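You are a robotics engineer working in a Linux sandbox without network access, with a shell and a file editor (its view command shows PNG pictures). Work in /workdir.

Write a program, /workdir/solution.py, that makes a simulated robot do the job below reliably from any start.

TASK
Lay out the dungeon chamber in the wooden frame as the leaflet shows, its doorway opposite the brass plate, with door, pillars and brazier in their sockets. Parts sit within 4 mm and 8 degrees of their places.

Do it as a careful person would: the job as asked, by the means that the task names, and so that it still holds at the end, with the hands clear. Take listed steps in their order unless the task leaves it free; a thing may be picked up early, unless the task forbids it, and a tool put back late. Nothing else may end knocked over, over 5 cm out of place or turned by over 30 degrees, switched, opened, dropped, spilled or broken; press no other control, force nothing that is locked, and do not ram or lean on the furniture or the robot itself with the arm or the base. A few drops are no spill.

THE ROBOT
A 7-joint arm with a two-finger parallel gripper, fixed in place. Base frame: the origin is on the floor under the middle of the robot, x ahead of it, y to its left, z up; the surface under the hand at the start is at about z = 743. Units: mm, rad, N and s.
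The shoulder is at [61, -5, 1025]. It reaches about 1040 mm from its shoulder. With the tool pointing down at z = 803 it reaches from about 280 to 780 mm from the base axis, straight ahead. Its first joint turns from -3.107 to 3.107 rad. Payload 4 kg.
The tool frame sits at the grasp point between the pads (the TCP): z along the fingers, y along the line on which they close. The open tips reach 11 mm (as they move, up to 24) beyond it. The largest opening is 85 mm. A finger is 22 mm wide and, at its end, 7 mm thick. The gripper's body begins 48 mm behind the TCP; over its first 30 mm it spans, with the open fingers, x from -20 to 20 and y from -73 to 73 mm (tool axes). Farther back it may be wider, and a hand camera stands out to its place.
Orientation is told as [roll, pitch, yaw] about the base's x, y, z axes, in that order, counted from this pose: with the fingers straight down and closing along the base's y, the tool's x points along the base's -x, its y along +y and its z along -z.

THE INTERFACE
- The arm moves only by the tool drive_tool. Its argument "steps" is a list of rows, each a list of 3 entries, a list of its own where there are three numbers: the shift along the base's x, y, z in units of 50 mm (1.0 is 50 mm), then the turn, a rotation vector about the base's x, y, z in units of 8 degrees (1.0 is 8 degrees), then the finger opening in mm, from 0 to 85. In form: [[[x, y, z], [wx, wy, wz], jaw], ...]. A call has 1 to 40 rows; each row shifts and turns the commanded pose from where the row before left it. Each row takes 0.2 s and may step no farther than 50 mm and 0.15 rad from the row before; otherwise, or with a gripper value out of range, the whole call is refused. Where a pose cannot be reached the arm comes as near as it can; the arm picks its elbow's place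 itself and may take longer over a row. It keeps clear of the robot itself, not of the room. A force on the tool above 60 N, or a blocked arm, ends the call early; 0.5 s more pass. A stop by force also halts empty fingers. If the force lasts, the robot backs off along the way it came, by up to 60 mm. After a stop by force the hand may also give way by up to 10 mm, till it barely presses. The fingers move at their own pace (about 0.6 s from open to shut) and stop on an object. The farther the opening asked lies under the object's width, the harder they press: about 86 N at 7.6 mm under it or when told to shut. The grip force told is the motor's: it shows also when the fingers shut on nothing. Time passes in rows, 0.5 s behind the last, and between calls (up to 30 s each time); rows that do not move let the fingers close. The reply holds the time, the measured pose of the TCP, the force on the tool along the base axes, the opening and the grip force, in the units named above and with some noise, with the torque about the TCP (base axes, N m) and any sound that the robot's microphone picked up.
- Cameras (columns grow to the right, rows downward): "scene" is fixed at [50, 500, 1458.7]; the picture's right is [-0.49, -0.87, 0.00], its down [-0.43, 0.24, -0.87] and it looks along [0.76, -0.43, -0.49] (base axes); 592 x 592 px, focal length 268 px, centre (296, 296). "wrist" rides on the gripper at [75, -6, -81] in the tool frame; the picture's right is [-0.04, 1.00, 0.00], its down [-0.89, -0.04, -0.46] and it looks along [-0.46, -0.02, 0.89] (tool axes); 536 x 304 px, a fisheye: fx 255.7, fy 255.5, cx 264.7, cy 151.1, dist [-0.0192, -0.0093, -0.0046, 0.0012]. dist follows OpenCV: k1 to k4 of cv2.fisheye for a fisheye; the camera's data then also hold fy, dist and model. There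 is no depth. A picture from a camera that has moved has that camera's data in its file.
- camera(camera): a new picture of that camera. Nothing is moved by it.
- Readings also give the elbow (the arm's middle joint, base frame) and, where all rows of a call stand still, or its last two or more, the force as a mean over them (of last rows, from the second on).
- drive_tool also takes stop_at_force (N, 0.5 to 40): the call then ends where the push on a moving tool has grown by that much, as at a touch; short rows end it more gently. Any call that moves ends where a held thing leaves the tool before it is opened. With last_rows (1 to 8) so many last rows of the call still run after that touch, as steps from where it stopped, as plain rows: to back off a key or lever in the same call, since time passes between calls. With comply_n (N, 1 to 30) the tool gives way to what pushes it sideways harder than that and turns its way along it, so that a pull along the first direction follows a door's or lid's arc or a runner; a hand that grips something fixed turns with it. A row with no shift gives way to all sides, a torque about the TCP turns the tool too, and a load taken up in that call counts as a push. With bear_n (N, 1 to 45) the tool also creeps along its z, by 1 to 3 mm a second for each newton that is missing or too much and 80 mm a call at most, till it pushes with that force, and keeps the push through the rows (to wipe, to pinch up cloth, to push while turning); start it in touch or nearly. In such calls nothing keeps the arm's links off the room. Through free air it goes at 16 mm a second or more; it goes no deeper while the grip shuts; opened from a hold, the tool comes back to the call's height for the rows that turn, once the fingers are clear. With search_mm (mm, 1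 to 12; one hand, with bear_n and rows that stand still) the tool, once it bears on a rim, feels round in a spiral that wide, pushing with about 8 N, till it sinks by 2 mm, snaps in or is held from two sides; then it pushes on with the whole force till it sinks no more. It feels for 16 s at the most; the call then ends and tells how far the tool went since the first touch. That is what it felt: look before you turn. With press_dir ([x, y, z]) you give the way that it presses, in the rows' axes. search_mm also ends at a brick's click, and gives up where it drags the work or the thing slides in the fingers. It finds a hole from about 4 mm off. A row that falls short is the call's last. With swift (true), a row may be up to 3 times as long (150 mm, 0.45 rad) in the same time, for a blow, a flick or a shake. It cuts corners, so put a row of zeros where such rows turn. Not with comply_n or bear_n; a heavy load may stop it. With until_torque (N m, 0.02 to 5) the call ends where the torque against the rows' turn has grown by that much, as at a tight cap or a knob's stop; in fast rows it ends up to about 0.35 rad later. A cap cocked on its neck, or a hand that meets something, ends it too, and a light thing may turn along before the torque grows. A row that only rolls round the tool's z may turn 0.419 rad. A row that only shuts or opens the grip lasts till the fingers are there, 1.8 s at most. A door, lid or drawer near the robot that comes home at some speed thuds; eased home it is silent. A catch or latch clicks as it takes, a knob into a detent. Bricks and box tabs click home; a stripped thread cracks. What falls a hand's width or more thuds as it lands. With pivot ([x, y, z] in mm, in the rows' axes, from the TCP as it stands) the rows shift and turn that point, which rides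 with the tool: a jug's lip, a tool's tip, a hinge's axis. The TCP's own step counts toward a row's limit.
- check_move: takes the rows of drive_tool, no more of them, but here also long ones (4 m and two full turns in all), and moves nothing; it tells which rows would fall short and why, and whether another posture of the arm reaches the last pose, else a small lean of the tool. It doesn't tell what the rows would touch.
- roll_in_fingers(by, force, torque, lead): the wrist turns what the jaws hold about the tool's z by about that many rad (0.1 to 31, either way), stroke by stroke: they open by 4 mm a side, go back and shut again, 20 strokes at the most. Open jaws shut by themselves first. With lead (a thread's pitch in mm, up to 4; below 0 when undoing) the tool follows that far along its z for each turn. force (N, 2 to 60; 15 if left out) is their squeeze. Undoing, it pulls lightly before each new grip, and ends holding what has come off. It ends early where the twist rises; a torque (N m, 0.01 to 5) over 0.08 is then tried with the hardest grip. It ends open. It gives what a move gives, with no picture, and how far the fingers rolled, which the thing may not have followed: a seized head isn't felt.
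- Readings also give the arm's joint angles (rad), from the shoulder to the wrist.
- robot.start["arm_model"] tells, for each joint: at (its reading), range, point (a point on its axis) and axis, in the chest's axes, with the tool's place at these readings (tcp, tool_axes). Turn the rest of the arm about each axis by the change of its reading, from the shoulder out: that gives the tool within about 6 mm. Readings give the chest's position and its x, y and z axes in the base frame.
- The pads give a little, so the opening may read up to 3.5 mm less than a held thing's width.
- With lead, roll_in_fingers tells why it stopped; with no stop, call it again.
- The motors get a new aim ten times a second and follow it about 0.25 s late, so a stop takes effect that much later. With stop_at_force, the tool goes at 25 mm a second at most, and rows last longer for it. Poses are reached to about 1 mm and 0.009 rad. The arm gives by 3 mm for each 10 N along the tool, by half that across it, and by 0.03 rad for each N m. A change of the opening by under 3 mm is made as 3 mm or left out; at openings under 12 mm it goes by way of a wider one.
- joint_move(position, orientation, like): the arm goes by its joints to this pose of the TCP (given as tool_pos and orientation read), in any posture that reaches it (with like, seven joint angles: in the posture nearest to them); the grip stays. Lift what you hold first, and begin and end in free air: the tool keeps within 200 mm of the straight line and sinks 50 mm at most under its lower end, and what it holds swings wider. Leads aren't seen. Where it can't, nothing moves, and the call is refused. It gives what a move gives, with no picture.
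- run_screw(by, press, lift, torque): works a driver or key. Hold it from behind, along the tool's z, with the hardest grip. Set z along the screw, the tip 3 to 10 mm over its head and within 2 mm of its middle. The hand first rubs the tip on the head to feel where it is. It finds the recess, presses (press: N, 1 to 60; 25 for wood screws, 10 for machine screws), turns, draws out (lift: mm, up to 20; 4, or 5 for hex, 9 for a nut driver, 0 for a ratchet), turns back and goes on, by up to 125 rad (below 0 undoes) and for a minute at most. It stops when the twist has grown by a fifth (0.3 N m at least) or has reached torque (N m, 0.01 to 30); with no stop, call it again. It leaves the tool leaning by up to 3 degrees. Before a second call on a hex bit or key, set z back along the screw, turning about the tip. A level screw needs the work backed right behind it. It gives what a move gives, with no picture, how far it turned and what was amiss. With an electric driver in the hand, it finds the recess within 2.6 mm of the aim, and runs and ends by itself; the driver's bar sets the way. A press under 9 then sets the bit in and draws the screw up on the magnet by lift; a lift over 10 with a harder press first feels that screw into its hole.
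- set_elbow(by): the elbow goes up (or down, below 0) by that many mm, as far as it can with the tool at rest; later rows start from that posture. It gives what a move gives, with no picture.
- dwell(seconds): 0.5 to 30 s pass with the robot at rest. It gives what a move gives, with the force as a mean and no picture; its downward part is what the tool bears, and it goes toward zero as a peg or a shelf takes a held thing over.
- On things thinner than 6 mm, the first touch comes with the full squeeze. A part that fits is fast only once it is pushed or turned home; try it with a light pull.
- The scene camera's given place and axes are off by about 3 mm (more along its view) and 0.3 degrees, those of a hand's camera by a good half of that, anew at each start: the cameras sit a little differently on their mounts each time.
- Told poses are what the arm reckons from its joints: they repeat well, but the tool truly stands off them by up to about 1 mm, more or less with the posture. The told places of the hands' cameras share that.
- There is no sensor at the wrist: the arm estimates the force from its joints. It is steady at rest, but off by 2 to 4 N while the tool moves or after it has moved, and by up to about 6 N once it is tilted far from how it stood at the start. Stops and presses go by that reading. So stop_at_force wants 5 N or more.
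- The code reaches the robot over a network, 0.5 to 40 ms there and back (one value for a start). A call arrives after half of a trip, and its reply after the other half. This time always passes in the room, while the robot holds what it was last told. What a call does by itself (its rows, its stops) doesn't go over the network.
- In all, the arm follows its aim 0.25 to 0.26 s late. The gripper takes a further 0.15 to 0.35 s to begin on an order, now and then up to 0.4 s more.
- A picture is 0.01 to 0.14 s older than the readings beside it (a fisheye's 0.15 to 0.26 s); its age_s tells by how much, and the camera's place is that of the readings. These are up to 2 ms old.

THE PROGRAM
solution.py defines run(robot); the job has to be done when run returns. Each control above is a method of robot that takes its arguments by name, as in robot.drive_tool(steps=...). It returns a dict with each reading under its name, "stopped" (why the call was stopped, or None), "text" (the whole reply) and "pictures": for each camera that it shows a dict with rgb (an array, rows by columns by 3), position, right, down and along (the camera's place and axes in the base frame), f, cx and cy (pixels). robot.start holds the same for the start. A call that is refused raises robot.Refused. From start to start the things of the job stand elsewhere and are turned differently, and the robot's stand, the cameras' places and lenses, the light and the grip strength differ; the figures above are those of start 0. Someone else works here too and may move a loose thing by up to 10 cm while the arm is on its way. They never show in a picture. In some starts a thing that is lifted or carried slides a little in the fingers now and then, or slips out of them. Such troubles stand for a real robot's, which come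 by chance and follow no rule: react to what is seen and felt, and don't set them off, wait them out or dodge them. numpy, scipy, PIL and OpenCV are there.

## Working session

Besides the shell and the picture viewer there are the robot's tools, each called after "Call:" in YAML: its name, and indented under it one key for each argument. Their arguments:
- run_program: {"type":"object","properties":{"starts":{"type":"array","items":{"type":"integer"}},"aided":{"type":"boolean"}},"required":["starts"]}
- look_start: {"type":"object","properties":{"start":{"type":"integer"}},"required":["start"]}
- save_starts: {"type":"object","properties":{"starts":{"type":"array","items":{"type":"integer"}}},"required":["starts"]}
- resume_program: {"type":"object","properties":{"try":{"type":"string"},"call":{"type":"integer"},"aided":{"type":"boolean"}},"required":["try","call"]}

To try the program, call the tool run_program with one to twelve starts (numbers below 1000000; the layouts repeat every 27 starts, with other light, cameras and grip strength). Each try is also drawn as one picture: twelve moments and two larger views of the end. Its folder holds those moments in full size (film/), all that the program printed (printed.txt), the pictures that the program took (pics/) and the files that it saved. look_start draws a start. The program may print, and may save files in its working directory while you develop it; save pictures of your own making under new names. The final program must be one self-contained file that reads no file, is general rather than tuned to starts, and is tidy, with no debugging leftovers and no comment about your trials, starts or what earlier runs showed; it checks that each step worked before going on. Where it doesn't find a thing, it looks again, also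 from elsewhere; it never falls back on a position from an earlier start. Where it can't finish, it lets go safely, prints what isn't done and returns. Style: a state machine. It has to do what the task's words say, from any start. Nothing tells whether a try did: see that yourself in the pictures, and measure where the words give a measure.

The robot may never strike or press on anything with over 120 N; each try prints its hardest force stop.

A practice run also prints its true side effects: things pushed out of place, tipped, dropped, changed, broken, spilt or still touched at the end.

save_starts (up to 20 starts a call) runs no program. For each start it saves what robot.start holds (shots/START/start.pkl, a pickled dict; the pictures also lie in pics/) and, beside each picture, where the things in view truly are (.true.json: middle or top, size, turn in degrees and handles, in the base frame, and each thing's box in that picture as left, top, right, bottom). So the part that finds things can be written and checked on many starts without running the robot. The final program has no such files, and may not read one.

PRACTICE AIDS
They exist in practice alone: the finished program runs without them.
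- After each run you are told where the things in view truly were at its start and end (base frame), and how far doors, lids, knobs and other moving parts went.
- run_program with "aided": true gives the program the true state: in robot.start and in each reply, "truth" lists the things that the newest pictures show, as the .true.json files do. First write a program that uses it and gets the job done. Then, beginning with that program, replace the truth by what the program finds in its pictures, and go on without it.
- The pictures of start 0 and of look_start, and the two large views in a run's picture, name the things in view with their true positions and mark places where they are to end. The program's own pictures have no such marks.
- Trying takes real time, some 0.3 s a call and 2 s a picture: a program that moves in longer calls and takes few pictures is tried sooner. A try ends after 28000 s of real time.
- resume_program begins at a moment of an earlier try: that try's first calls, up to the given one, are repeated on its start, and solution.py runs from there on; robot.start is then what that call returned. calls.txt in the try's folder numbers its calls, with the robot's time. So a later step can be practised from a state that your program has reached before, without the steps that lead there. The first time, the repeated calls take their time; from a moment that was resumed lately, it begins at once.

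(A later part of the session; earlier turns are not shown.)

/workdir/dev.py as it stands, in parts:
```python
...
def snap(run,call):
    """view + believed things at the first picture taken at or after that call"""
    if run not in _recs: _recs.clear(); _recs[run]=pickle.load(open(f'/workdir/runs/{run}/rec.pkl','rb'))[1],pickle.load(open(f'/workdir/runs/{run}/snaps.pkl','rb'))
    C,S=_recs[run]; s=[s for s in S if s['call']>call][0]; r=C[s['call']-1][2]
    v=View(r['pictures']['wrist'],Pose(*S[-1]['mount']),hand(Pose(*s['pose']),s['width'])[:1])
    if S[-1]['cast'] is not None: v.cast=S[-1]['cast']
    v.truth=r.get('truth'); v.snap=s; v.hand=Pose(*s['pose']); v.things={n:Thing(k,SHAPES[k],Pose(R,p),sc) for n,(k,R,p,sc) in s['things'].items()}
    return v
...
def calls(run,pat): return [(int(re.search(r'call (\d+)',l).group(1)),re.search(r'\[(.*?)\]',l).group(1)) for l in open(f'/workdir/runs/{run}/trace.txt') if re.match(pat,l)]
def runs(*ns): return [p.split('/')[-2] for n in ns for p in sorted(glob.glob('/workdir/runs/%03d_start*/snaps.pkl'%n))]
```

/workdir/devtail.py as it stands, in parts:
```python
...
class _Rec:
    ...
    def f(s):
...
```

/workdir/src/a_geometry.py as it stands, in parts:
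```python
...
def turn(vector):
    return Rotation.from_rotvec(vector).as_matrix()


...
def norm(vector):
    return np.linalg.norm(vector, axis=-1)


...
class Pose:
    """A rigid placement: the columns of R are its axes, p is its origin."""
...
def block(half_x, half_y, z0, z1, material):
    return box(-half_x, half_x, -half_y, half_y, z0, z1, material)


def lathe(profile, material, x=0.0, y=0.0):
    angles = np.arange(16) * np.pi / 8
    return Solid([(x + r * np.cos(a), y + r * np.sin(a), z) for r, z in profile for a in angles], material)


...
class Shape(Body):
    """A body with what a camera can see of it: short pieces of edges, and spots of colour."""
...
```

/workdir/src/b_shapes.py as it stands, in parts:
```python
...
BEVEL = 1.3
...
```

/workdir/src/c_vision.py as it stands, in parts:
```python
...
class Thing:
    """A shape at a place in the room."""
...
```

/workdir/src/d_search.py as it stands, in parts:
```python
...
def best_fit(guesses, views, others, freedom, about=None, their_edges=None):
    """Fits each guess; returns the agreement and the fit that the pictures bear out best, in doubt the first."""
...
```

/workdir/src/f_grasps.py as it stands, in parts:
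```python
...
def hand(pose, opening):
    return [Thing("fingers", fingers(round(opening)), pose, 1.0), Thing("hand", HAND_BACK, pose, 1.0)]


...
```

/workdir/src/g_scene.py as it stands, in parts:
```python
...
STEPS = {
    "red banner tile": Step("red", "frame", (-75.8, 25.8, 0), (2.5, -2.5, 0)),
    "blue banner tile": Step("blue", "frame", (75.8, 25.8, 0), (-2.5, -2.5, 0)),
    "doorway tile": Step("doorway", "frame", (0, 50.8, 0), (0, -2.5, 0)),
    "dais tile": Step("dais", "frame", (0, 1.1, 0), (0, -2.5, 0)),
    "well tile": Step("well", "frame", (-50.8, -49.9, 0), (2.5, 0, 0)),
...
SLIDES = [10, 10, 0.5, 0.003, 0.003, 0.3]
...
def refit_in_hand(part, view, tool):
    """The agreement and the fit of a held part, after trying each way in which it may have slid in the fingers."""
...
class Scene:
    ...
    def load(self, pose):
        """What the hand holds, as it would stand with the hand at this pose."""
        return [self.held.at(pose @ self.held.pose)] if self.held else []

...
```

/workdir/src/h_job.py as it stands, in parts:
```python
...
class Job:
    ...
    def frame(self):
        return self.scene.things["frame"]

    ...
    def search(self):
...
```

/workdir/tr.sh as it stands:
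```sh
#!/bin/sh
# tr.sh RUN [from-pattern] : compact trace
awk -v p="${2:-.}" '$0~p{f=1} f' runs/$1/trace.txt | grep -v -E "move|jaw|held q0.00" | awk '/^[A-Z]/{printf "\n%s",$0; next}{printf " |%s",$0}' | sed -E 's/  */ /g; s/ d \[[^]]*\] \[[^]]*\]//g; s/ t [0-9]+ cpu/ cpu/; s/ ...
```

Call:
run_program:
  starts: [85,89,31,108,109,110,111,112]
  aided: true

```text
start 85: the program ran to its end; ended at 536 s after 290 calls; force stops 0; side effects: none; picture: runs/027_start85/film.png
truly, at the start (base frame, mm): terrain frame middle [638.0, -52.0, 750.0], turned -85.0 degrees; red banner tile middle [810.0, 176.0, 763.0], turned -112.0 degrees; blue banner tile middle [680.0, -262.0, 763.0], turned -1.0 degrees; doorway tile middle [420.0, -259.0, 763.0], turned 172.0 degrees; dais tile middle [626.0, 292.0, 754.0], turned 1.0 degrees; well tile middle [572.0, -252.0, 763.0], turned 28.0 degrees; stair tile middle [459.0, 203.0, 763.0], turned -93.0 degrees; arched door middle [573.0, -330.0, 770.0], turned -173.0 degrees; stone pillar middle [715.0, 289.0, 769.0], turned -99.0 degrees; stone pillar middle [660.0, -351.0, 769.0], turned -132.0 degrees; brazier middle [661.0, 134.0, 763.0], turned -138.0 degrees
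truly, at the end (base frame, mm): terrain frame middle [638.0, -52.0, 750.0], turned -85.0 degrees; red banner tile middle [657.0, 26.0, 775.0], turned -85.0 degrees; blue banner tile middle [670.0, -125.0, 775.0], turned -85.0 degrees; doorway tile middle [689.0, -47.0, 775.0], turned -85.0 degrees; dais tile middle [639.0, -51.0, 766.0], turned -85.0 degrees; well tile middle [583.0, -6.0, 775.0], turned -85.0 degrees; stair tile middle [593.0, -105.0, 775.0], turned -85.0 degrees; arched door middle [703.0, -46.0, 786.0], turned 95.0 degrees; stone pillar middle [657.0, -114.0, 785.0], turned -175.0 degrees; stone pillar middle [645.0, 12.0, 785.0], turned -175.0 degrees; brazier middle [639.0, -51.0, 796.0], turned -174.0 degrees; leaflet middle [897.0, -139.0, 866.0], turned -83.0 degrees
The chamber is laid out.
{'approach': 12, 'miss': 7, 'put_aside': 1, 'lost': 1, 'search': 1} cpu 106

start 89: the program ran to its end; ended at 420 s after 229 calls; force stops 0; side effects: none; picture: runs/027_start89/film.png
truly, at the start (base frame, mm): terrain frame middle [625.0, 89.0, 750.0], turned -79.0 degrees; red banner tile middle [743.0, 336.0, 763.0], turned -40.0 degrees; blue banner tile middle [531.0, -238.0, 763.0], turned -43.0 degrees; doorway tile middle [730.0, -146.0, 763.0], turned -94.0 degrees; dais tile middle [463.0, 401.0, 753.0], turned -13.0 degrees; well tile middle [440.0, 230.0, 763.0], turned -64.0 degrees; stair tile middle [433.0, -1.0, 763.0], turned -30.0 degrees; arched door middle [627.0, -102.0, 770.0], turned -74.0 degrees; stone pillar middle [573.0, 490.0, 769.0], turned -44.0 degrees; stone pillar middle [654.0, -173.0, 769.0], turned -118.0 degrees; brazier middle [587.0, 333.0, 763.0], turned -95.0 degrees
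truly, at the end (base frame, mm): terrain frame middle [625.0, 89.0, 750.0], turned -79.0 degrees; red banner tile middle [637.0, 171.0, 776.0], turned -79.0 degrees; blue banner tile middle [667.0, 16.0, 776.0], turned -79.0 degrees; doorway tile middle [678.0, 98.0, 776.0], turned -79.0 degrees; dais tile middle [627.0, 88.0, 766.0], turned -79.0 degrees; well tile middle [565.0, 131.0, 776.0], turned -79.0 degrees; stair tile middle [585.0, 28.0, 776.0], turned -79.0 degrees; arched door middle [692.0, 101.0, 787.0], turned -79.0 degrees; stone pillar middle [652.0, 26.0, 786.0], turned -169.0 degrees; stone pillar middle [627.0, 156.0, 786.0], turned 11.0 degrees; brazier middle [627.0, 89.0, 798.0], turned -79.0 degrees; leaflet middle [935.0, 26.0, 871.0], turned -94.0 degrees
The chamber is laid out.
{'approach': 10} cpu 87

start 31: the program ran to its end; ended at 477 s after 254 calls; force stops 0; side effects: none; picture: runs/027_start31/film.png
truly, at the start (base frame, mm): terrain frame middle [638.0, -52.0, 750.0], turned -85.0 degrees; red banner tile middle [809.0, 176.0, 763.0], turned -112.0 degrees; blue banner tile middle [680.0, -262.0, 763.0], turned -1.0 degrees; doorway tile middle [420.0, -259.0, 763.0], turned 172.0 degrees; dais tile middle [626.0, 292.0, 754.0], turned 1.0 degrees; well tile middle [572.0, -252.0, 763.0], turned 28.0 degrees; stair tile middle [459.0, 203.0, 763.0], turned -93.0 degrees; arched door middle [573.0, -330.0, 770.0], turned -173.0 degrees; stone pillar middle [715.0, 290.0, 769.0], turned -99.0 degrees; stone pillar middle [660.0, -351.0, 769.0], turned -132.0 degrees; brazier middle [661.0, 134.0, 763.0], turned -138.0 degrees
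truly, at the end (base frame, mm): terrain frame middle [638.0, -52.0, 750.0], turned -85.0 degrees; red banner tile middle [657.0, 26.0, 775.0], turned -85.0 degrees; blue banner tile middle [670.0, -125.0, 775.0], turned -85.0 degrees; doorway tile middle [688.0, -47.0, 775.0], turned -85.0 degrees; dais tile middle [637.0, -51.0, 766.0], turned -85.0 degrees; well tile middle [583.0, -5.0, 775.0], turned -85.0 degrees; stair tile middle [592.0, -105.0, 775.0], turned -85.0 degrees; arched door middle [703.0, -45.0, 786.0], turned 95.0 degrees; stone pillar middle [646.0, 13.0, 785.0], turned -175.0 degrees; stone pillar middle [657.0, -114.0, 785.0], turned -176.0 degrees; brazier middle [638.0, -51.0, 796.0], turned -174.0 degrees; leaflet middle [898.0, -139.0, 866.0], turned -83.0 degrees
The chamber is laid out.
{'approach': 11, 'lost': 1, 'search': 1, 'miss': 3} cpu 101

start 108: the program ran to its end; ended at 534 s after 289 calls; force stops 0; side effects: none; picture: runs/027_start108/film.png
truly, at the start (base frame, mm): terrain frame middle [615.0, 48.0, 752.0], turned -89.0 degrees; red banner tile middle [476.0, 278.0, 764.0], turned -157.0 degrees; blue banner tile middle [551.0, -228.0, 764.0], turned -98.0 degrees; doorway tile middle [701.0, -165.0, 764.0], turned -77.0 degrees; dais tile middle [606.0, 390.0, 755.0], turned -28.0 degrees; well tile middle [588.0, -133.0, 764.0], turned -33.0 degrees; stair tile middle [747.0, 290.0, 764.0], turned -8.0 degrees; arched door middle [671.0, -271.0, 770.0], turned 22.0 degrees; stone pillar middle [699.0, -327.0, 769.0], turned -82.0 degrees; stone pillar middle [686.0, 346.0, 769.0], turned -110.0 degrees; brazier middle [665.0, 289.0, 764.0], turned -83.0 degrees
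truly, at the end (base frame, mm): terrain frame middle [615.0, 48.0, 752.0], turned -89.0 degrees; red banner tile middle [638.0, 118.0, 775.0], turned -89.0 degrees; blue banner tile middle [639.0, -22.0, 775.0], turned -90.0 degrees; doorway tile middle [662.0, 49.0, 775.0], turned -89.0 degrees; dais tile middle [616.0, 47.0, 766.0], turned 91.0 degrees; well tile middle [567.0, 94.0, 775.0], turned -89.0 degrees; stair tile middle [569.0, 1.0, 775.0], turned -90.0 degrees; arched door middle [675.0, 48.0, 785.0], turned 90.0 degrees; stone pillar middle [627.0, 107.0, 784.0], turned 1.0 degrees; stone pillar middle [628.0, -10.0, 784.0], turned 90.0 degrees; brazier middle [616.0, 48.0, 795.0], turned -89.0 degrees; leaflet middle [928.0, 151.0, 872.0], turned -95.0 degrees
The chamber is laid out.
{'approach': 12, 'lost': 1, 'search': 1, 'miss': 7, 'put_aside': 1} cpu 119

start 109: the program ran to its end; ended at 457 s after 257 calls; force stops 0; side effects: none; picture: runs/027_start109/film.png
truly, at the start (base frame, mm): terrain frame middle [611.0, 159.0, 745.0], turned -80.0 degrees; red banner tile middle [741.0, 382.0, 759.0], turned -47.0 degrees; blue banner tile middle [446.0, 290.0, 759.0], turned 1.0 degrees; doorway tile middle [536.0, -43.0, 759.0], turned -7.0 degrees; dais tile middle [501.0, 487.0, 749.0], turned -19.0 degrees; well tile middle [525.0, -125.0, 759.0], turned -178.0 degrees; stair tile middle [684.0, -34.0, 759.0], turned -95.0 degrees; arched door middle [620.0, 437.0, 766.0], turned -95.0 degrees; stone pillar middle [656.0, -175.0, 765.0], turned -79.0 degrees; stone pillar middle [613.0, -132.0, 765.0], turned -95.0 degrees
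truly, at the end (base frame, mm): terrain frame middle [611.0, 159.0, 745.0], turned -80.0 degrees; red banner tile middle [624.0, 242.0, 772.0], turned -80.0 degrees; blue banner tile middle [651.0, 85.0, 772.0], turned -80.0 degrees; doorway tile middle [663.0, 168.0, 772.0], turned -81.0 degrees; dais tile middle [612.0, 160.0, 762.0], turned 99.0 degrees; well tile middle [550.0, 203.0, 772.0], turned -81.0 degrees; stair tile middle [568.0, 100.0, 772.0], turned -81.0 degrees; arched door middle [679.0, 170.0, 783.0], turned -81.0 degrees; stone pillar middle [636.0, 95.0, 782.0], turned -170.0 degrees; stone pillar middle [614.0, 228.0, 782.0], turned 10.0 degrees; brazier middle [612.0, 159.0, 794.0], turned -81.0 degrees; leaflet middle [942.0, 129.0, 865.0], turned -90.0 degrees
The chamber is laid out.
{'straighten': 2, 'approach': 13, 'miss': 2} cpu 74

start 110: the program ran to its end; ended at 560 s after 277 calls; force stops 0; side effects: none; picture: runs/027_start110/film.png
truly, at the start (base frame, mm): terrain frame middle [636.0, -21.0, 747.0], turned -114.0 degrees; red banner tile middle [771.0, 139.0, 759.0], turned -81.0 degrees; blue banner tile middle [426.0, -259.0, 759.0], turned -139.0 degrees; doorway tile middle [530.0, 69.0, 759.0], turned 63.0 degrees; dais tile middle [658.0, 300.0, 750.0], turned 0.0 degrees; well tile middle [681.0, -271.0, 759.0], turned 59.0 degrees; stair tile middle [583.0, -266.0, 759.0], turned -35.0 degrees; arched door middle [764.0, 250.0, 765.0], turned -108.0 degrees; stone pillar middle [564.0, -341.0, 764.0], turned -84.0 degrees; stone pillar middle [606.0, 160.0, 764.0], turned -96.0 degrees; brazier middle [522.0, -326.0, 759.0], turned -124.0 degrees
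truly, at the end (base frame, mm): terrain frame middle [636.0, -21.0, 747.0], turned -114.0 degrees; red banner tile middle [687.0, 34.0, 770.0], turned -114.0 degrees; blue banner tile middle [629.0, -95.0, 770.0], turned -114.0 degrees; doorway tile middle [680.0, -40.0, 770.0], turned -114.0 degrees; dais tile middle [638.0, -20.0, 761.0], turned 66.0 degrees; well tile middle [614.0, 41.0, 770.0], turned -114.0 degrees; stair tile middle [576.0, -44.0, 770.0], turned -114.0 degrees; arched door middle [692.0, -46.0, 780.0], turned -114.0 degrees; stone pillar middle [672.0, 28.0, 779.0], turned -24.0 degrees; stone pillar middle [624.0, -80.0, 779.0], turned -24.0 degrees; brazier middle [638.0, -20.0, 790.0], turned -114.0 degrees; leaflet middle [928.0, -86.0, 864.0], turned -91.0 degrees
The chamber is laid out.
{'approach': 11, 'inspect': 2, 'search': 2, 'search_table': 1} cpu 162

start 111: the program ran to its end; ended at 549 s after 260 calls; force stops 0; side effects: none; picture: runs/027_start111/film.png
truly, at the start (base frame, mm): terrain frame middle [625.0, 39.0, 751.0], turned -105.0 degrees; red banner tile middle [507.0, 208.0, 764.0], turned -174.0 degrees; blue banner tile middle [586.0, -222.0, 764.0], turned -84.0 degrees; doorway tile middle [715.0, -273.0, 764.0], turned -84.0 degrees; dais tile middle [614.0, 295.0, 754.0], turned 2.0 degrees; well tile middle [557.0, -323.0, 764.0], turned 19.0 degrees; stair tile middle [794.0, 201.0, 764.0], turned 17.0 degrees; arched door middle [824.0, 277.0, 770.0], turned -127.0 degrees; stone pillar middle [660.0, -334.0, 769.0], turned -90.0 degrees; stone pillar middle [629.0, -391.0, 769.0], turned -91.0 degrees; brazier middle [673.0, 192.0, 764.0], turned -119.0 degrees
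truly, at the end (base frame, mm): terrain frame middle [625.0, 39.0, 751.0], turned -105.0 degrees; red banner tile middle [669.0, 104.0, 776.0], turned -105.0 degrees; blue banner tile middle [630.0, -40.0, 776.0], turned -105.0 degrees; doorway tile middle [673.0, 26.0, 776.0], turned -105.0 degrees; dais tile middle [626.0, 39.0, 766.0], turned 75.0 degrees; well tile middle [590.0, 100.0, 776.0], turned -105.0 degrees; stair tile middle [565.0, 5.0, 776.0], turned -105.0 degrees; arched door middle [687.0, 22.0, 786.0], turned -105.0 degrees; stone pillar middle [655.0, 96.0, 785.0], turned -16.0 degrees; stone pillar middle [621.0, -25.0, 785.0], turned -15.0 degrees; brazier middle [626.0, 39.0, 796.0], turned -105.0 degrees; leaflet middle [935.0, -121.0, 879.0], turned -90.0 degrees
The chamber is laid out.
{'approach': 10, 'inspect': 2, 'search': 2, 'search_table': 1} cpu 174

start 112: the program ran to its end; ended at 480 s after 276 calls; force stops 0; side effects: none; picture: runs/027_start112/film.png
truly, at the start (base frame, mm): terrain frame middle [638.0, -52.0, 750.0], turned -85.0 degrees; red banner tile middle [809.0, 176.0, 763.0], turned -112.0 degrees; blue banner tile middle [680.0, -262.0, 763.0], turned -1.0 degrees; doorway tile middle [420.0, -259.0, 763.0], turned 172.0 degrees; dais tile middle [626.0, 292.0, 754.0], turned 1.0 degrees; well tile middle [572.0, -252.0, 763.0], turned 28.0 degrees; stair tile middle [459.0, 203.0, 763.0], turned -93.0 degrees; arched door middle [573.0, -330.0, 770.0], turned -173.0 degrees; stone pillar middle [715.0, 290.0, 769.0], turned -99.0 degrees; stone pillar middle [660.0, -351.0, 769.0], turned -132.0 degrees; brazier middle [661.0, 134.0, 763.0], turned -138.0 degrees
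truly, at the end (base frame, mm): terrain frame middle [638.0, -51.0, 750.0], turned -85.0 degrees; red banner tile middle [656.0, 26.0, 775.0], turned -85.0 degrees; blue banner tile middle [670.0, -125.0, 775.0], turned -85.0 degrees; doorway tile middle [688.0, -46.0, 775.0], turned -85.0 degrees; dais tile middle [639.0, -52.0, 766.0], turned -85.0 degrees; well tile middle [583.0, -6.0, 775.0], turned -85.0 degrees; stair tile middle [592.0, -106.0, 775.0], turned -85.0 degrees; arched door middle [703.0, -44.0, 786.0], turned 95.0 degrees; stone pillar middle [657.0, -113.0, 785.0], turned -175.0 degrees; stone pillar middle [645.0, 12.0, 785.0], turned -175.0 degrees; brazier middle [639.0, -52.0, 796.0], turned -175.0 degrees; leaflet middle [898.0, -139.0, 866.0], turned -83.0 degrees
The chamber is laid out.
{'approach': 11, 'miss': 7, 'put_aside': 1} cpu 75
```

```bash
cd /workdir && cp -r src bak/src_027; for s in 110 111; do ./tr.sh 027_start$s "INSPECT" 1000 | sed -E 's/ (banner )?tile//g; s/ cpu [0-9]+//; s/see //g; s/True //g; s/ yaw [-0-9.]*//g' | cut -c1-700| head -6; done; cat > ms.sh <<'E'
#!/bin/sh
# ms.sh RUN: the aims that were followed by misses
./tr.sh $1 . 400 | sed -E 's/ (banner )?tile//g; s/ cpu [0-9]+//; s/see //g; s/True //g; s/\| frame[^|]*//; s/ F \[[^]]*\]//' | awk '/^PLAN/{a="";b="";n=0} /^AIM/{b=a;a=$0} /^LOWER/{n++; if(n==1)f=$0; if(n==2){print b; print a; printf "%s", f} if(n>=2){sub(/.*offset/,"");sub(/misses.*/,"");printf "%s",$0}} /^(LET_GO|PUT_ASIDE|CLOSE_UP)/{if(n>=2)print " "$1; n=0}'
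E
chmod +x ms.sh; for s in 85 108 112 31 109; do echo; echo == $s; ./ms.sh 027_start$s; done
```

```text
INSPECT [None] call 218 | frame q0.68 err [ 0.6 0.1 -0.3] tilt 0/0 | red q0.76 err [ 0.8 -0.1 0. ] tilt 0/0 | blue q0.76 err [ 0.3 -0.3 0.8] tilt 1/0 | doorway q0.75 err [-0.1 -0.5 0. ] tilt 0/0 | dais q0.74 err [-0.2 -0.7 -0.2] tilt 0/0 | well q0.83 err [0.2 0.2 0. ] tilt 0/0 | stair q0.78 err [-0.3 -0. -0.1] tilt 0/0 | door q0.83 err [-0.1 -0.3 0.1] tilt 1/0 | left pillar q0.71 err [ 0.5 0.1 -0.3] tilt 0/0 | right pillar q0.72 err [-0.5 -0. 0.2] tilt 1/0 | brazier q0.58 err [-0.1 -0.4 -0. ] tilt 3/0
SEARCH [brazier] call 225 | brazier False q0.44 
SEARCH_TABLE [brazier] call 231 | brazier q0.36 err [-0.5 0.2 2.2] tilt 3/0
SEARCH [brazier] call 246 | brazier q0.43 err [-0.8 -0.5 2.8] tilt 1/0
PLAN [brazier] call 252 | cost 0.0 width 21.5 hold [ 0. -0.1 33.6] stopover None q [-0. 0.9 0. 1.3 0. 1. -0.5] tilt 1

INSPECT [None] call 219 | frame q0.54 err [ 0.2 -0.1 -0.4] tilt 0/0 | red q0.54 err [ 1. 0.5 -1.1] tilt 0/0 | blue q0.57 err [-0.1 -0.4 -1.8] tilt 0/0 | doorway q0.59 err [ 0.7 -0.7 -0.9] tilt 0/0 | dais q0.60 err [ 0.1 -0.6 -0.3] tilt 0/0 | well q0.63 err [ 0.7 0. -1. ] tilt 0/0 | stair q0.62 err [-0.2 -0.7 -2.1] tilt 2/0 | door q0.62 err [-0.3 -1.2 0.3] tilt 0/0 | left pillar q0.53 err [-0.4 -0.4 -0.3] tilt 0/0 | right pillar q0.50 err [-0.4 0.8 -1. ] tilt 2/0 | brazier q0.46 err [ 0.4 0.2 -0.5] tilt 3/0
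SEARCH [brazier] call 226 | brazier False q0.33 
SEARCH_TABLE [brazier] call 232 | brazier q0.33 err [0.7 0.5 0.4] tilt 1/0
SEARCH [brazier] call 247 | brazier q0.39 err [ 0.7 -0.1 -0.6] tilt 1/0
PLAN [brazier] call 253 | cost 0.0 width 22.6 hold [ 0. 0. 34.] stopover None q [ 0.1 0.8 0. 1.4 0. 0.9 -0.3] tilt 0

== 85
AIM [blue] call 59 | held q0.40/0.69 err [0.5 0.1 0.9] yaw 0.5 tilt 3/3 
AIM [blue] call 61 | held q0.75/0.75 err [ 1. -0.4 0.9] yaw 0.1 tilt 0/0 
LOWER [blue] call 62 | offset [-2.5 -2.5 3.2] [-3.5 -3.4 3.4]  [-0.8 -0.2 3.2]  [-1.2 -2.9 3.2]  [-3.6 0.1 3.2]  [-5.2 -1.8 3.4]  PUT_ASIDE
AIM [brazier] call 268 | held q0.73/0.75 err [ 0.3 0.2 -0.3] yaw -1.3 tilt 0/1 | dais q0.74 err [ 0.3 -0.3 -0.2] yaw 0.6 tilt 0/0
AIM [brazier] call 270 | held q0.68/0.69 err [-0.1 -0.4 -0.3] yaw -1.2 tilt 0/1 | dais q0.77 err [ 0.2 -0.7 0.1] yaw 0.6 tilt 0/0
LOWER [brazier] call 271 | offset [-0.1 0.3 3.1] [-0.6 -0.9 -0.8]  LET_GO

== 108
AIM [brazier] call 222 | held q0.77/0.77 err [-0.2 0. -1.1] yaw 0.4 tilt 0/0 | dais q0.71 err [ 0.5 -0.3 -0.5] yaw -0.3 tilt 0/0
AIM [brazier] call 224 | held q0.75/0.76 err [-0.8 -0. -0.6] yaw 0.5 tilt 0/0 | dais q0.77 err [0.3 0.3 0. ] yaw -0.2 tilt 1/0
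LOWER [brazier] call 225 | offset [ 0. -0.8 2.5] [0.3 2.7 3.5]  [-1.1 1.3 3.5]  [2.1 0.3 3.6]  [-2.4 -0. 3.5]  [ 1.6 -1.9 3.4]  PUT_ASIDE
AIM [brazier] call 267 | held q0.65/0.76 err [-0. -0.5 -1.7] yaw -0.7 tilt 0/0 | dais q0.71 err [ 0.8 0.9 -0.4] yaw -0.2 tilt 0/0
AIM [brazier] call 269 | held q0.68/0.70 err [-0.4 -0.2 -1.5] yaw -0.5 tilt 0/0 | dais q0.68 err [ 0. 0.4 -0.1] yaw -0.6 tilt 1/0
LOWER [brazier] call 270 | offset [0. 1. 3.3] [ 0. -1.1 -1.4]  LET_GO

== 112
AIM [left pillar] call 173 | held q0.74/0.74 err [-0.3 0.1 -0.1] yaw 0.3 tilt 0/0 | red q0.78 err [ 0.6 0.7 -0.1] yaw 0.3 tilt 0/0
AIM [left pillar] call 175 | held q0.76/0.77 err [ 0.2 0.3 -0.1] yaw 0.2 tilt 0/0 | red q0.79 err [ 0.7 -0.5 0.7] yaw 0.3 tilt 0/0
LOWER [left pillar] call 176 | offset [-0.6 0.4 3.5] [ 0.6 -0.8 -0.3]  LET_GO
AIM [brazier] call 213 | held q0.74/0.75 err [-0.2 -0.7 -0.4] yaw -0.0 tilt 1/0 | dais q0.79 err [-0.1 -0.1 -0.4] yaw 0.4 tilt 0/0
AIM [brazier] call 215 | held q0.60/0.60 err [-0.1 -0.5 -1.2] yaw -2.1 tilt 1/1 | dais q0.78 err [-0. -0.2 -0.5] yaw 0.2 tilt 0/0
LOWER [brazier] call 216 | offset [ 0.1 -0.5 3.2] [-0.4 2.9 4.4]  [-0.7 0. 3.6]  [1.5 1.4 4.5]  [ 2.2 -0.7 4.3]  [-1. 0.9 4.3]  PUT_ASIDE

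== 31
AIM [brazier] call 224 | held q0.84/0.85 err [-0.3 0.4 -0.2] yaw -0.7 tilt 0/0 | dais q0.77 err [-0.5 0.5 -0.7] yaw 0.1 tilt 0/0
AIM [brazier] call 226 | held q0.78/0.80 err [-0.6 0.5 -1.6] yaw -1.3 tilt 0/0 | dais q0.82 err [-0.4 0.8 -1. ] yaw 0.0 tilt 0/0
LOWER [brazier] call 227 | offset [ 0.3 -0.4 3.5] [-0.8 0.2 3.6]  [1.4 1.6 4.7]  [-0.8 -2.5 4.6]  LET_GO

== 109
AIM [left pillar] call 173 | held q0.66/0.68 err [-0.3 0.1 -0.7] yaw 0.3 tilt 0/0 | red q0.73 err [-0.3 0.5 -1. ] yaw -0.7 tilt 0/0
AIM [left pillar] call 175 | held q0.72/0.73 err [-0.7 0. -0.3] yaw 0.2 tilt 0/1 | red q0.69 err [ 0. 0.2 -0.3] yaw -0.6 tilt 0/0
LOWER [left pillar] call 176 | offset [-0.1 0.2 4. ] [-0.3 -0.5 0.3]  LET_GO
AIM [brazier] call 235 | held q0.76/0.79 err [-1. 0.2 -1. ] yaw -0.9 tilt 0/0 | dais q0.80 err [-0.9 0.6 -1.1] yaw -0.6 tilt 0/0
AIM [brazier] call 237 | held q0.74/0.75 err [-0.7 -0.3 -1.5] yaw -0.4 tilt 0/0 | dais q0.82 err [-0.8 0. -0.8] yaw -0.6 tilt 0/0
LOWER [brazier] call 238 | offset [-0.3 0.3 3.5] [ 0.4 -0.4 -0.3]  LET_GO
```

```bash
cd /workdir && cat > t14.py <<'E'
from dev import *
np.set_printoptions(precision=1,suppress=True,linewidth=220)
from collections import defaultdict
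H=defaultdict(list); F=defaultdict(list); D=defaultdict(list)
for R in runs(18,23,26,27):
    C=pickle.load(open(f'runs/{R}/rec.pkl','rb'))[1]; L=[l for l in open(f'runs/{R}/trace.txt') if re.match('[A-Z]|     offset',l)]
    seq=[]
    for i,l in enumerate(L):
        if l.startswith('PLAN'): seq=[]
        if l.startswith('PRESS') and 'offset' in L[i+1]:
            k=STEPS[re.search(r'\[(.*?)\]',l).group(1)].kind; k=k if k in('door','pillar','brazier') else 'tile'; c=int(re.search(r'call (\d+)',l).group(1))
            o=np.array(re.search(r'\[(.*?)\]',L[i-1]).group(1).split(),float); dz=C[c][2]['tool_pos'][2]-C[c-1][2]['tool_pos'][2]
            ok=L[i+2].startswith(('LET','CLOSE')); H[k,ok].append(o[2]+dz)
            if ok:
                F[k].append(o); D[k]+=[np.abs(m-o)[:2].max() for m in seq]
            seq.append(o)
for k in sorted(H): print(k,len(H[k]),np.percentile(H[k],[0,2,10,50,90,98,100]))
for k in F: f=np.array(F[k]); print(k,'final',f.mean(0),f.std(0),'pushed in by bear',(f[:,2]>2.3).sum(),'miss dist',np.sort(D[k]))
E
python3 t14.py
```

```text
('brazier', False) 25 [2.3 2.6 3.  3.5 4.3 4.9 5.2]
('brazier', True) 23 [-2.  -1.8 -1.5 -0.6  0.2  1.3  2.1]
('door', False) 10 [ 3.2  3.6  5.3  5.9  8.7 10.5 11. ]
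('door', True) 22 [-1.1 -1.1 -0.8 -0.4  0.8  1.2  1.3]
('pillar', False) 12 [3.3 3.3 3.5 4.9 6.  6.1 6.1]
('pillar', True) 44 [-2.1 -1.4 -0.8 -0.2  0.6  0.8  1. ]
('tile', False) 6 [2.5 2.5 2.5 2.8 2.9 2.9 2.9]
('tile', True) 178 [-1.6 -0.9 -0.6  0.   0.6  1.1  1.4]
tile final [ 0.3 -1.2  0.2] [1.7 1.1 0.9] pushed in by bear 2 miss dist []
door final [-0.2  0.1  0.6] [0.4 0.3 1.4] pushed in by bear 4 miss dist [0.8]
pillar final [-0.   0.   0.4] [0.4 0.5 1.2] pushed in by bear 4 miss dist [0.7 1.1 1.2 1.4 1.8 3. ]
brazier final [-0.2 -0.6  0.3] [0.6 0.8 1.6] pushed in by bear 4 miss dist [0.7 1.2 1.5 2.  2.1 2.1 2.2 2.4 2.6 2.7 2.8 3.6 4.1]
```

```bash
cd /workdir && cat > t15.py <<'E'
from dev import *
np.set_printoptions(precision=2,suppress=True,linewidth=220)
data=[]
for R in runs(23,26,27):
    for c,n in calls(R,'TAKE'):
        if n=='brazier':
            try: v=snap(R,c); w=snap(R,v.snap['call'])
            except IndexError: continue
            b=v.things.get(n)
            if b and b.pose.tilt<.05: data.append((v,best_fit([b],[v],[],SLIDES)[1]))
def model(r=11.45,z1=22.9,z2=31.1,f=9.75):
    return Shape([block(9, 9, BEVEL, 11.3, "iron"), lathe([(6.5, 11.3), (r, z1), (r, z2)], "brass"),lathe([(f, z2), (4.5, 38.5), (0.4, 45)], "flame")])
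for k in [{},dict(r=11.3),dict(r=11.3,f=9.6),dict(z2=30.6),dict(z1=22.4,z2=30.6),dict(f=9.5)]:
    S=model(**k); out=[]
    for v,b in data:
        b=best_fit([Thing('brazier',S,b.pose,b.scale)],[v],[],SLIDES)[1]; q,p=refit_in_hand(b,v,v.hand); out.append([*((p.pose.p-b.pose.p)@v.hand.R),q])
    print(k,len(out),np.mean(out,0),np.std(out,0))
E
python3 t15.py
```

```text
{} 27 [-0.16 -0.01  0.26  0.8 ] [0.67 0.08 0.32 0.04]
{'r': 11.3} 27 [-0.23 -0.06  0.06  0.78] [0.81 0.15 0.37 0.05]
{'r': 11.3, 'f': 9.6} 27 [-0.14 -0.01 -0.28  0.8 ] [0.95 0.11 0.49 0.05]
{'z2': 30.6} 27 [ 0.24 -0.03 -0.06  0.78] [1.1  0.09 0.51 0.05]
{'z1': 22.4, 'z2': 30.6} 27 [ 0.15 -0.02 -0.02  0.79] [1.15 0.08 0.51 0.05]
{'f': 9.5} 27 [-0.1  -0.04 -0.19  0.81] [0.72 0.1  0.38 0.04]
```

```bash
cd /workdir && cat > t15.py <<'E'
from dev import *
np.set_printoptions(precision=2,suppress=True,linewidth=220)
from collections import defaultdict
F=defaultdict(list)
vec=lambda s:np.array(s.split(),float)
for R in runs(18,23,26,27):
    C=pickle.load(open(f'runs/{R}/rec.pkl','rb'))[1]; L=open(f'runs/{R}/trace.txt').readlines(); o=None
    for i,l in enumerate(L):
        if ' cost ' in l: hold=vec(re.search(r'hold \[(.*?)\]',l).group(1)); M=Pose(); stop='stopover None' not in l; o=None; qs=[]
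        if l.startswith('     held'):
            a,b=re.findall(r'\[(.*?)\]',l)[:2]; M=Pose(turn(np.radians(vec(b))),vec(a))@M
        if l.startswith('     offset'): o=vec(re.search(r'\[(.*?)\]',l).group(1))
        if l.startswith('LET_GO') and not stop and o is not None:
            k=STEPS[re.search(r'\[(.*?)\]',l).group(1)].kind; c=int(re.search(r'call (\d+)',l).group(1))
            if k in('pillar','brazier'):
                v=snap(R,c); foot=np.array([0,0,hold[2]]); d=(v.hand.R@(M(foot)-foot))@v.things['frame'].pose.R
                F[k].append([*o,*(o-d),norm(d),norm(M.p)])
for k in F:
    f=np.array(F[k]); print(k,np.sort(f[:,6]),np.sort(f[:,7])); f=f[f[:,6]<2.5]; print(len(f),'rms with',np.sqrt((f[:,:3]**2).mean(0)),'without',np.sqrt((f[:,3:6]**2).mean(0)))
E
python3 t15.py
```

```text
pillar [0.24 0.37 0.42 0.42 0.42 0.46 0.5  0.51 0.57 0.59 0.61 0.63 0.64 0.64 0.66 0.67 0.68 0.69 0.73 0.74 0.74 0.79 0.81 0.83 0.84 0.85 0.92 0.97 0.98 1.   1.03 1.06 1.08 1.11 1.14 1.22 1.35 1.38 1.71 1.71 1.81 2.05 2.12
 2.17 5.54] [0.24 0.25 0.25 0.26 0.28 0.3  0.32 0.32 0.32 0.33 0.35 0.36 0.37 0.37 0.41 0.41 0.41 0.42 0.42 0.42 0.42 0.42 0.49 0.5  0.51 0.57 0.59 0.62 0.66 0.71 0.75 0.77 0.77 0.79 0.81 0.99 1.08 1.09 1.13 1.15 1.24 1.52 1.56
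 1.6  2.23]
44 rms with [0.41 0.51 0.59] without [0.68 0.66 0.61]
brazier [0.3  0.38 0.41 0.57 0.6  0.64 0.88 0.89 0.96 0.96 0.99 1.01 1.06 1.12 1.34 1.39 1.41 1.49 1.64 1.7  1.75 2.24 2.32 2.83 3.47] [0.18 0.28 0.33 0.44 0.46 0.64 0.88 0.9  0.92 0.93 0.94 0.95 1.02 1.09 1.31 1.39 1.42 1.45 1.47 1.67 1.72 2.18 2.35 2.85 3.14]
23 rms with [0.59 0.8  0.9 ] without [0.72 0.95 0.6 ]
```

```bash
cd /workdir && grep "see brazier" runs/027_start11[01]/trace.txt | cut -c1-160; python3 - <<'E'
import glob,re,numpy as np
for k in ('brazier','left pillar','door'):
    Y=[]
    for p in glob.glob('/workdir/runs/02[367]*/trace.txt'):
        st=''
        for l in open(p):
            if re.match('[A-Z]',l): st=l.split()[0]
            m=re.search(r'see %s True q(\S+) .*yaw (\S+) tilt (\d+)/0'%k,l)
            if m and st in('CHECK','INSPECT'): Y.append([float(x) for x in m.groups()])
    Y=np.abs(Y); print(k,len(Y),np.percentile(Y,[0,5,50,90,97,100],axis=0).T.round(2).tolist())
E
```

```text
runs/027_start110/trace.txt:     see brazier True q0.64  err [-0.6 -0.9 -0.1] yaw 2.4 tilt 0/0
runs/027_start110/trace.txt:     see brazier True q0.81 d [ 0.1 -0.4 -0. ] [-0.  -0.   3.1] err [-0.3 -0.6 -0.1] yaw -0.7 tilt 0/0
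runs/027_start110/trace.txt:     see brazier True q0.85 d [-0.5 -0.   0.2] [-0.   0.  -0.8] err [-0.8 -0.3 -0.2] yaw 0.1 tilt 0/0
runs/027_start110/trace.txt:     see brazier True q0.75 d [-0.9  0.3  0.7] [-0.7 -1.2 -1. ] err [-0.8  0.1 -0.7] yaw 0.8 tilt 1/0
runs/027_start110/trace.txt:     see brazier True q0.58 d [ 1.1  0.2 -0.6] [ 0.3  3.9 -5.3] err [-0.1 -0.4 -0. ] yaw 6.1 tilt 3/0
runs/027_start110/trace.txt:     see brazier False q0.44  
runs/027_start110/trace.txt:     see brazier True q0.36  err [-0.5  0.2  2.2] yaw 4.2 tilt 3/0
runs/027_start110/trace.txt:     see brazier True q0.43 d [ 1.8  0.7 -0.7] [-1.7  2.8  7. ] err [-0.8 -0.5  2.8] yaw -2.8 tilt 1/0
runs/027_start110/trace.txt:     see brazier True q0.50 d [ 1.2 -0.5  0. ] [ 0.   0.1 -4. ] err [ 0.5 -0.6  2.8] yaw 1.2 tilt 1/0
runs/027_start110/trace.txt:     see brazier True q0.71 d [ 1.  -0.2  0.6] [ 0.  -0.1  0.6] err [ 1.5 -0.8  2.2] yaw 0.6 tilt 1/0
runs/027_start110/trace.txt:     see brazier True q0.76 d [-0.2 -0.7  0.3] [ 1.7 -0.9  2. ] err [-0.3 -0.4 -0.5] yaw -2.1 tilt 2/0
runs/027_start110/trace.txt:     see brazier True q0.56 d [ 0.2  0.2 -0.7] [-2.1  2.2 -3.3] err [ 0.9 -0.7  1. ] yaw 1.1 tilt 3/0
runs/027_start111/trace.txt:     see brazier True q0.53  err [ 0.8  0.5 -0.8] yaw 2.3 tilt 0/0
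runs/027_start111/trace.txt:     see brazier True q0.57 d [-0.9  0.2  0. ] [-0.  -0.   2.2] err [-0.   0.7 -0.8] yaw 0.1 tilt 0/0
runs/027_start111/trace.txt:     see brazier True q0.80 d [0.1 0.5 0.4] [-0.  -0.  -0.1] err [-0.2  0.2 -1.2] yaw 0.3 tilt 0/0
runs/027_start111/trace.txt:     see brazier True q0.66 d [ 0.6 -0.2  0.4] [-0.1  0.2 -0.7] err [ 0.2  0.7 -1.2] yaw 0.2 tilt 0/0
runs/027_start111/trace.txt:     see brazier True q0.46 d [ 2.  -0.5  0.3] [ 0.1  3.3 -7.5] err [ 0.4  0.2 -0.5] yaw 7.9 tilt 3/0
runs/027_start111/trace.txt:     see brazier False q0.33  
runs/027_start111/trace.txt:     see brazier True q0.33  err [0.7 0.5 0.4] yaw 3.5 tilt 1/0
runs/027_start111/trace.txt:     see brazier True q0.39 d [ 1.  -0.7  1. ] [1.3 1.  3.3] err [ 0.7 -0.1 -0.6] yaw 0.2 tilt 1/0
runs/027_start111/trace.txt:     see brazier True q0.50 d [ 0.9 -0.2 -0.3] [ 0.1  1.3 -1.2] err [ 0.8  0.5 -0.8] yaw 1.1 tilt 1/0
brazier 51 [[0.32, 0.42, 0.63, 0.75, 0.78, 0.83], [0.0, 0.2, 2.1, 5.7, 7.05, 19.9], [0.0, 0.0, 2.0, 3.0, 3.0, 3.0]]
left pillar 47 [[0.51, 0.56, 0.71, 0.79, 0.81, 0.84], [0.0, 0.0, 0.3, 1.16, 1.5, 1.6], [0.0, 0.0, 0.0, 1.0, 1.0, 2.0]]
door 50 [[0.61, 0.62, 0.74, 0.83, 0.86, 0.88], [0.0, 0.0, 0.3, 0.8, 1.0, 1.1], [0.0, 0.0, 0.0, 1.0, 1.0, 3.0]]
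```

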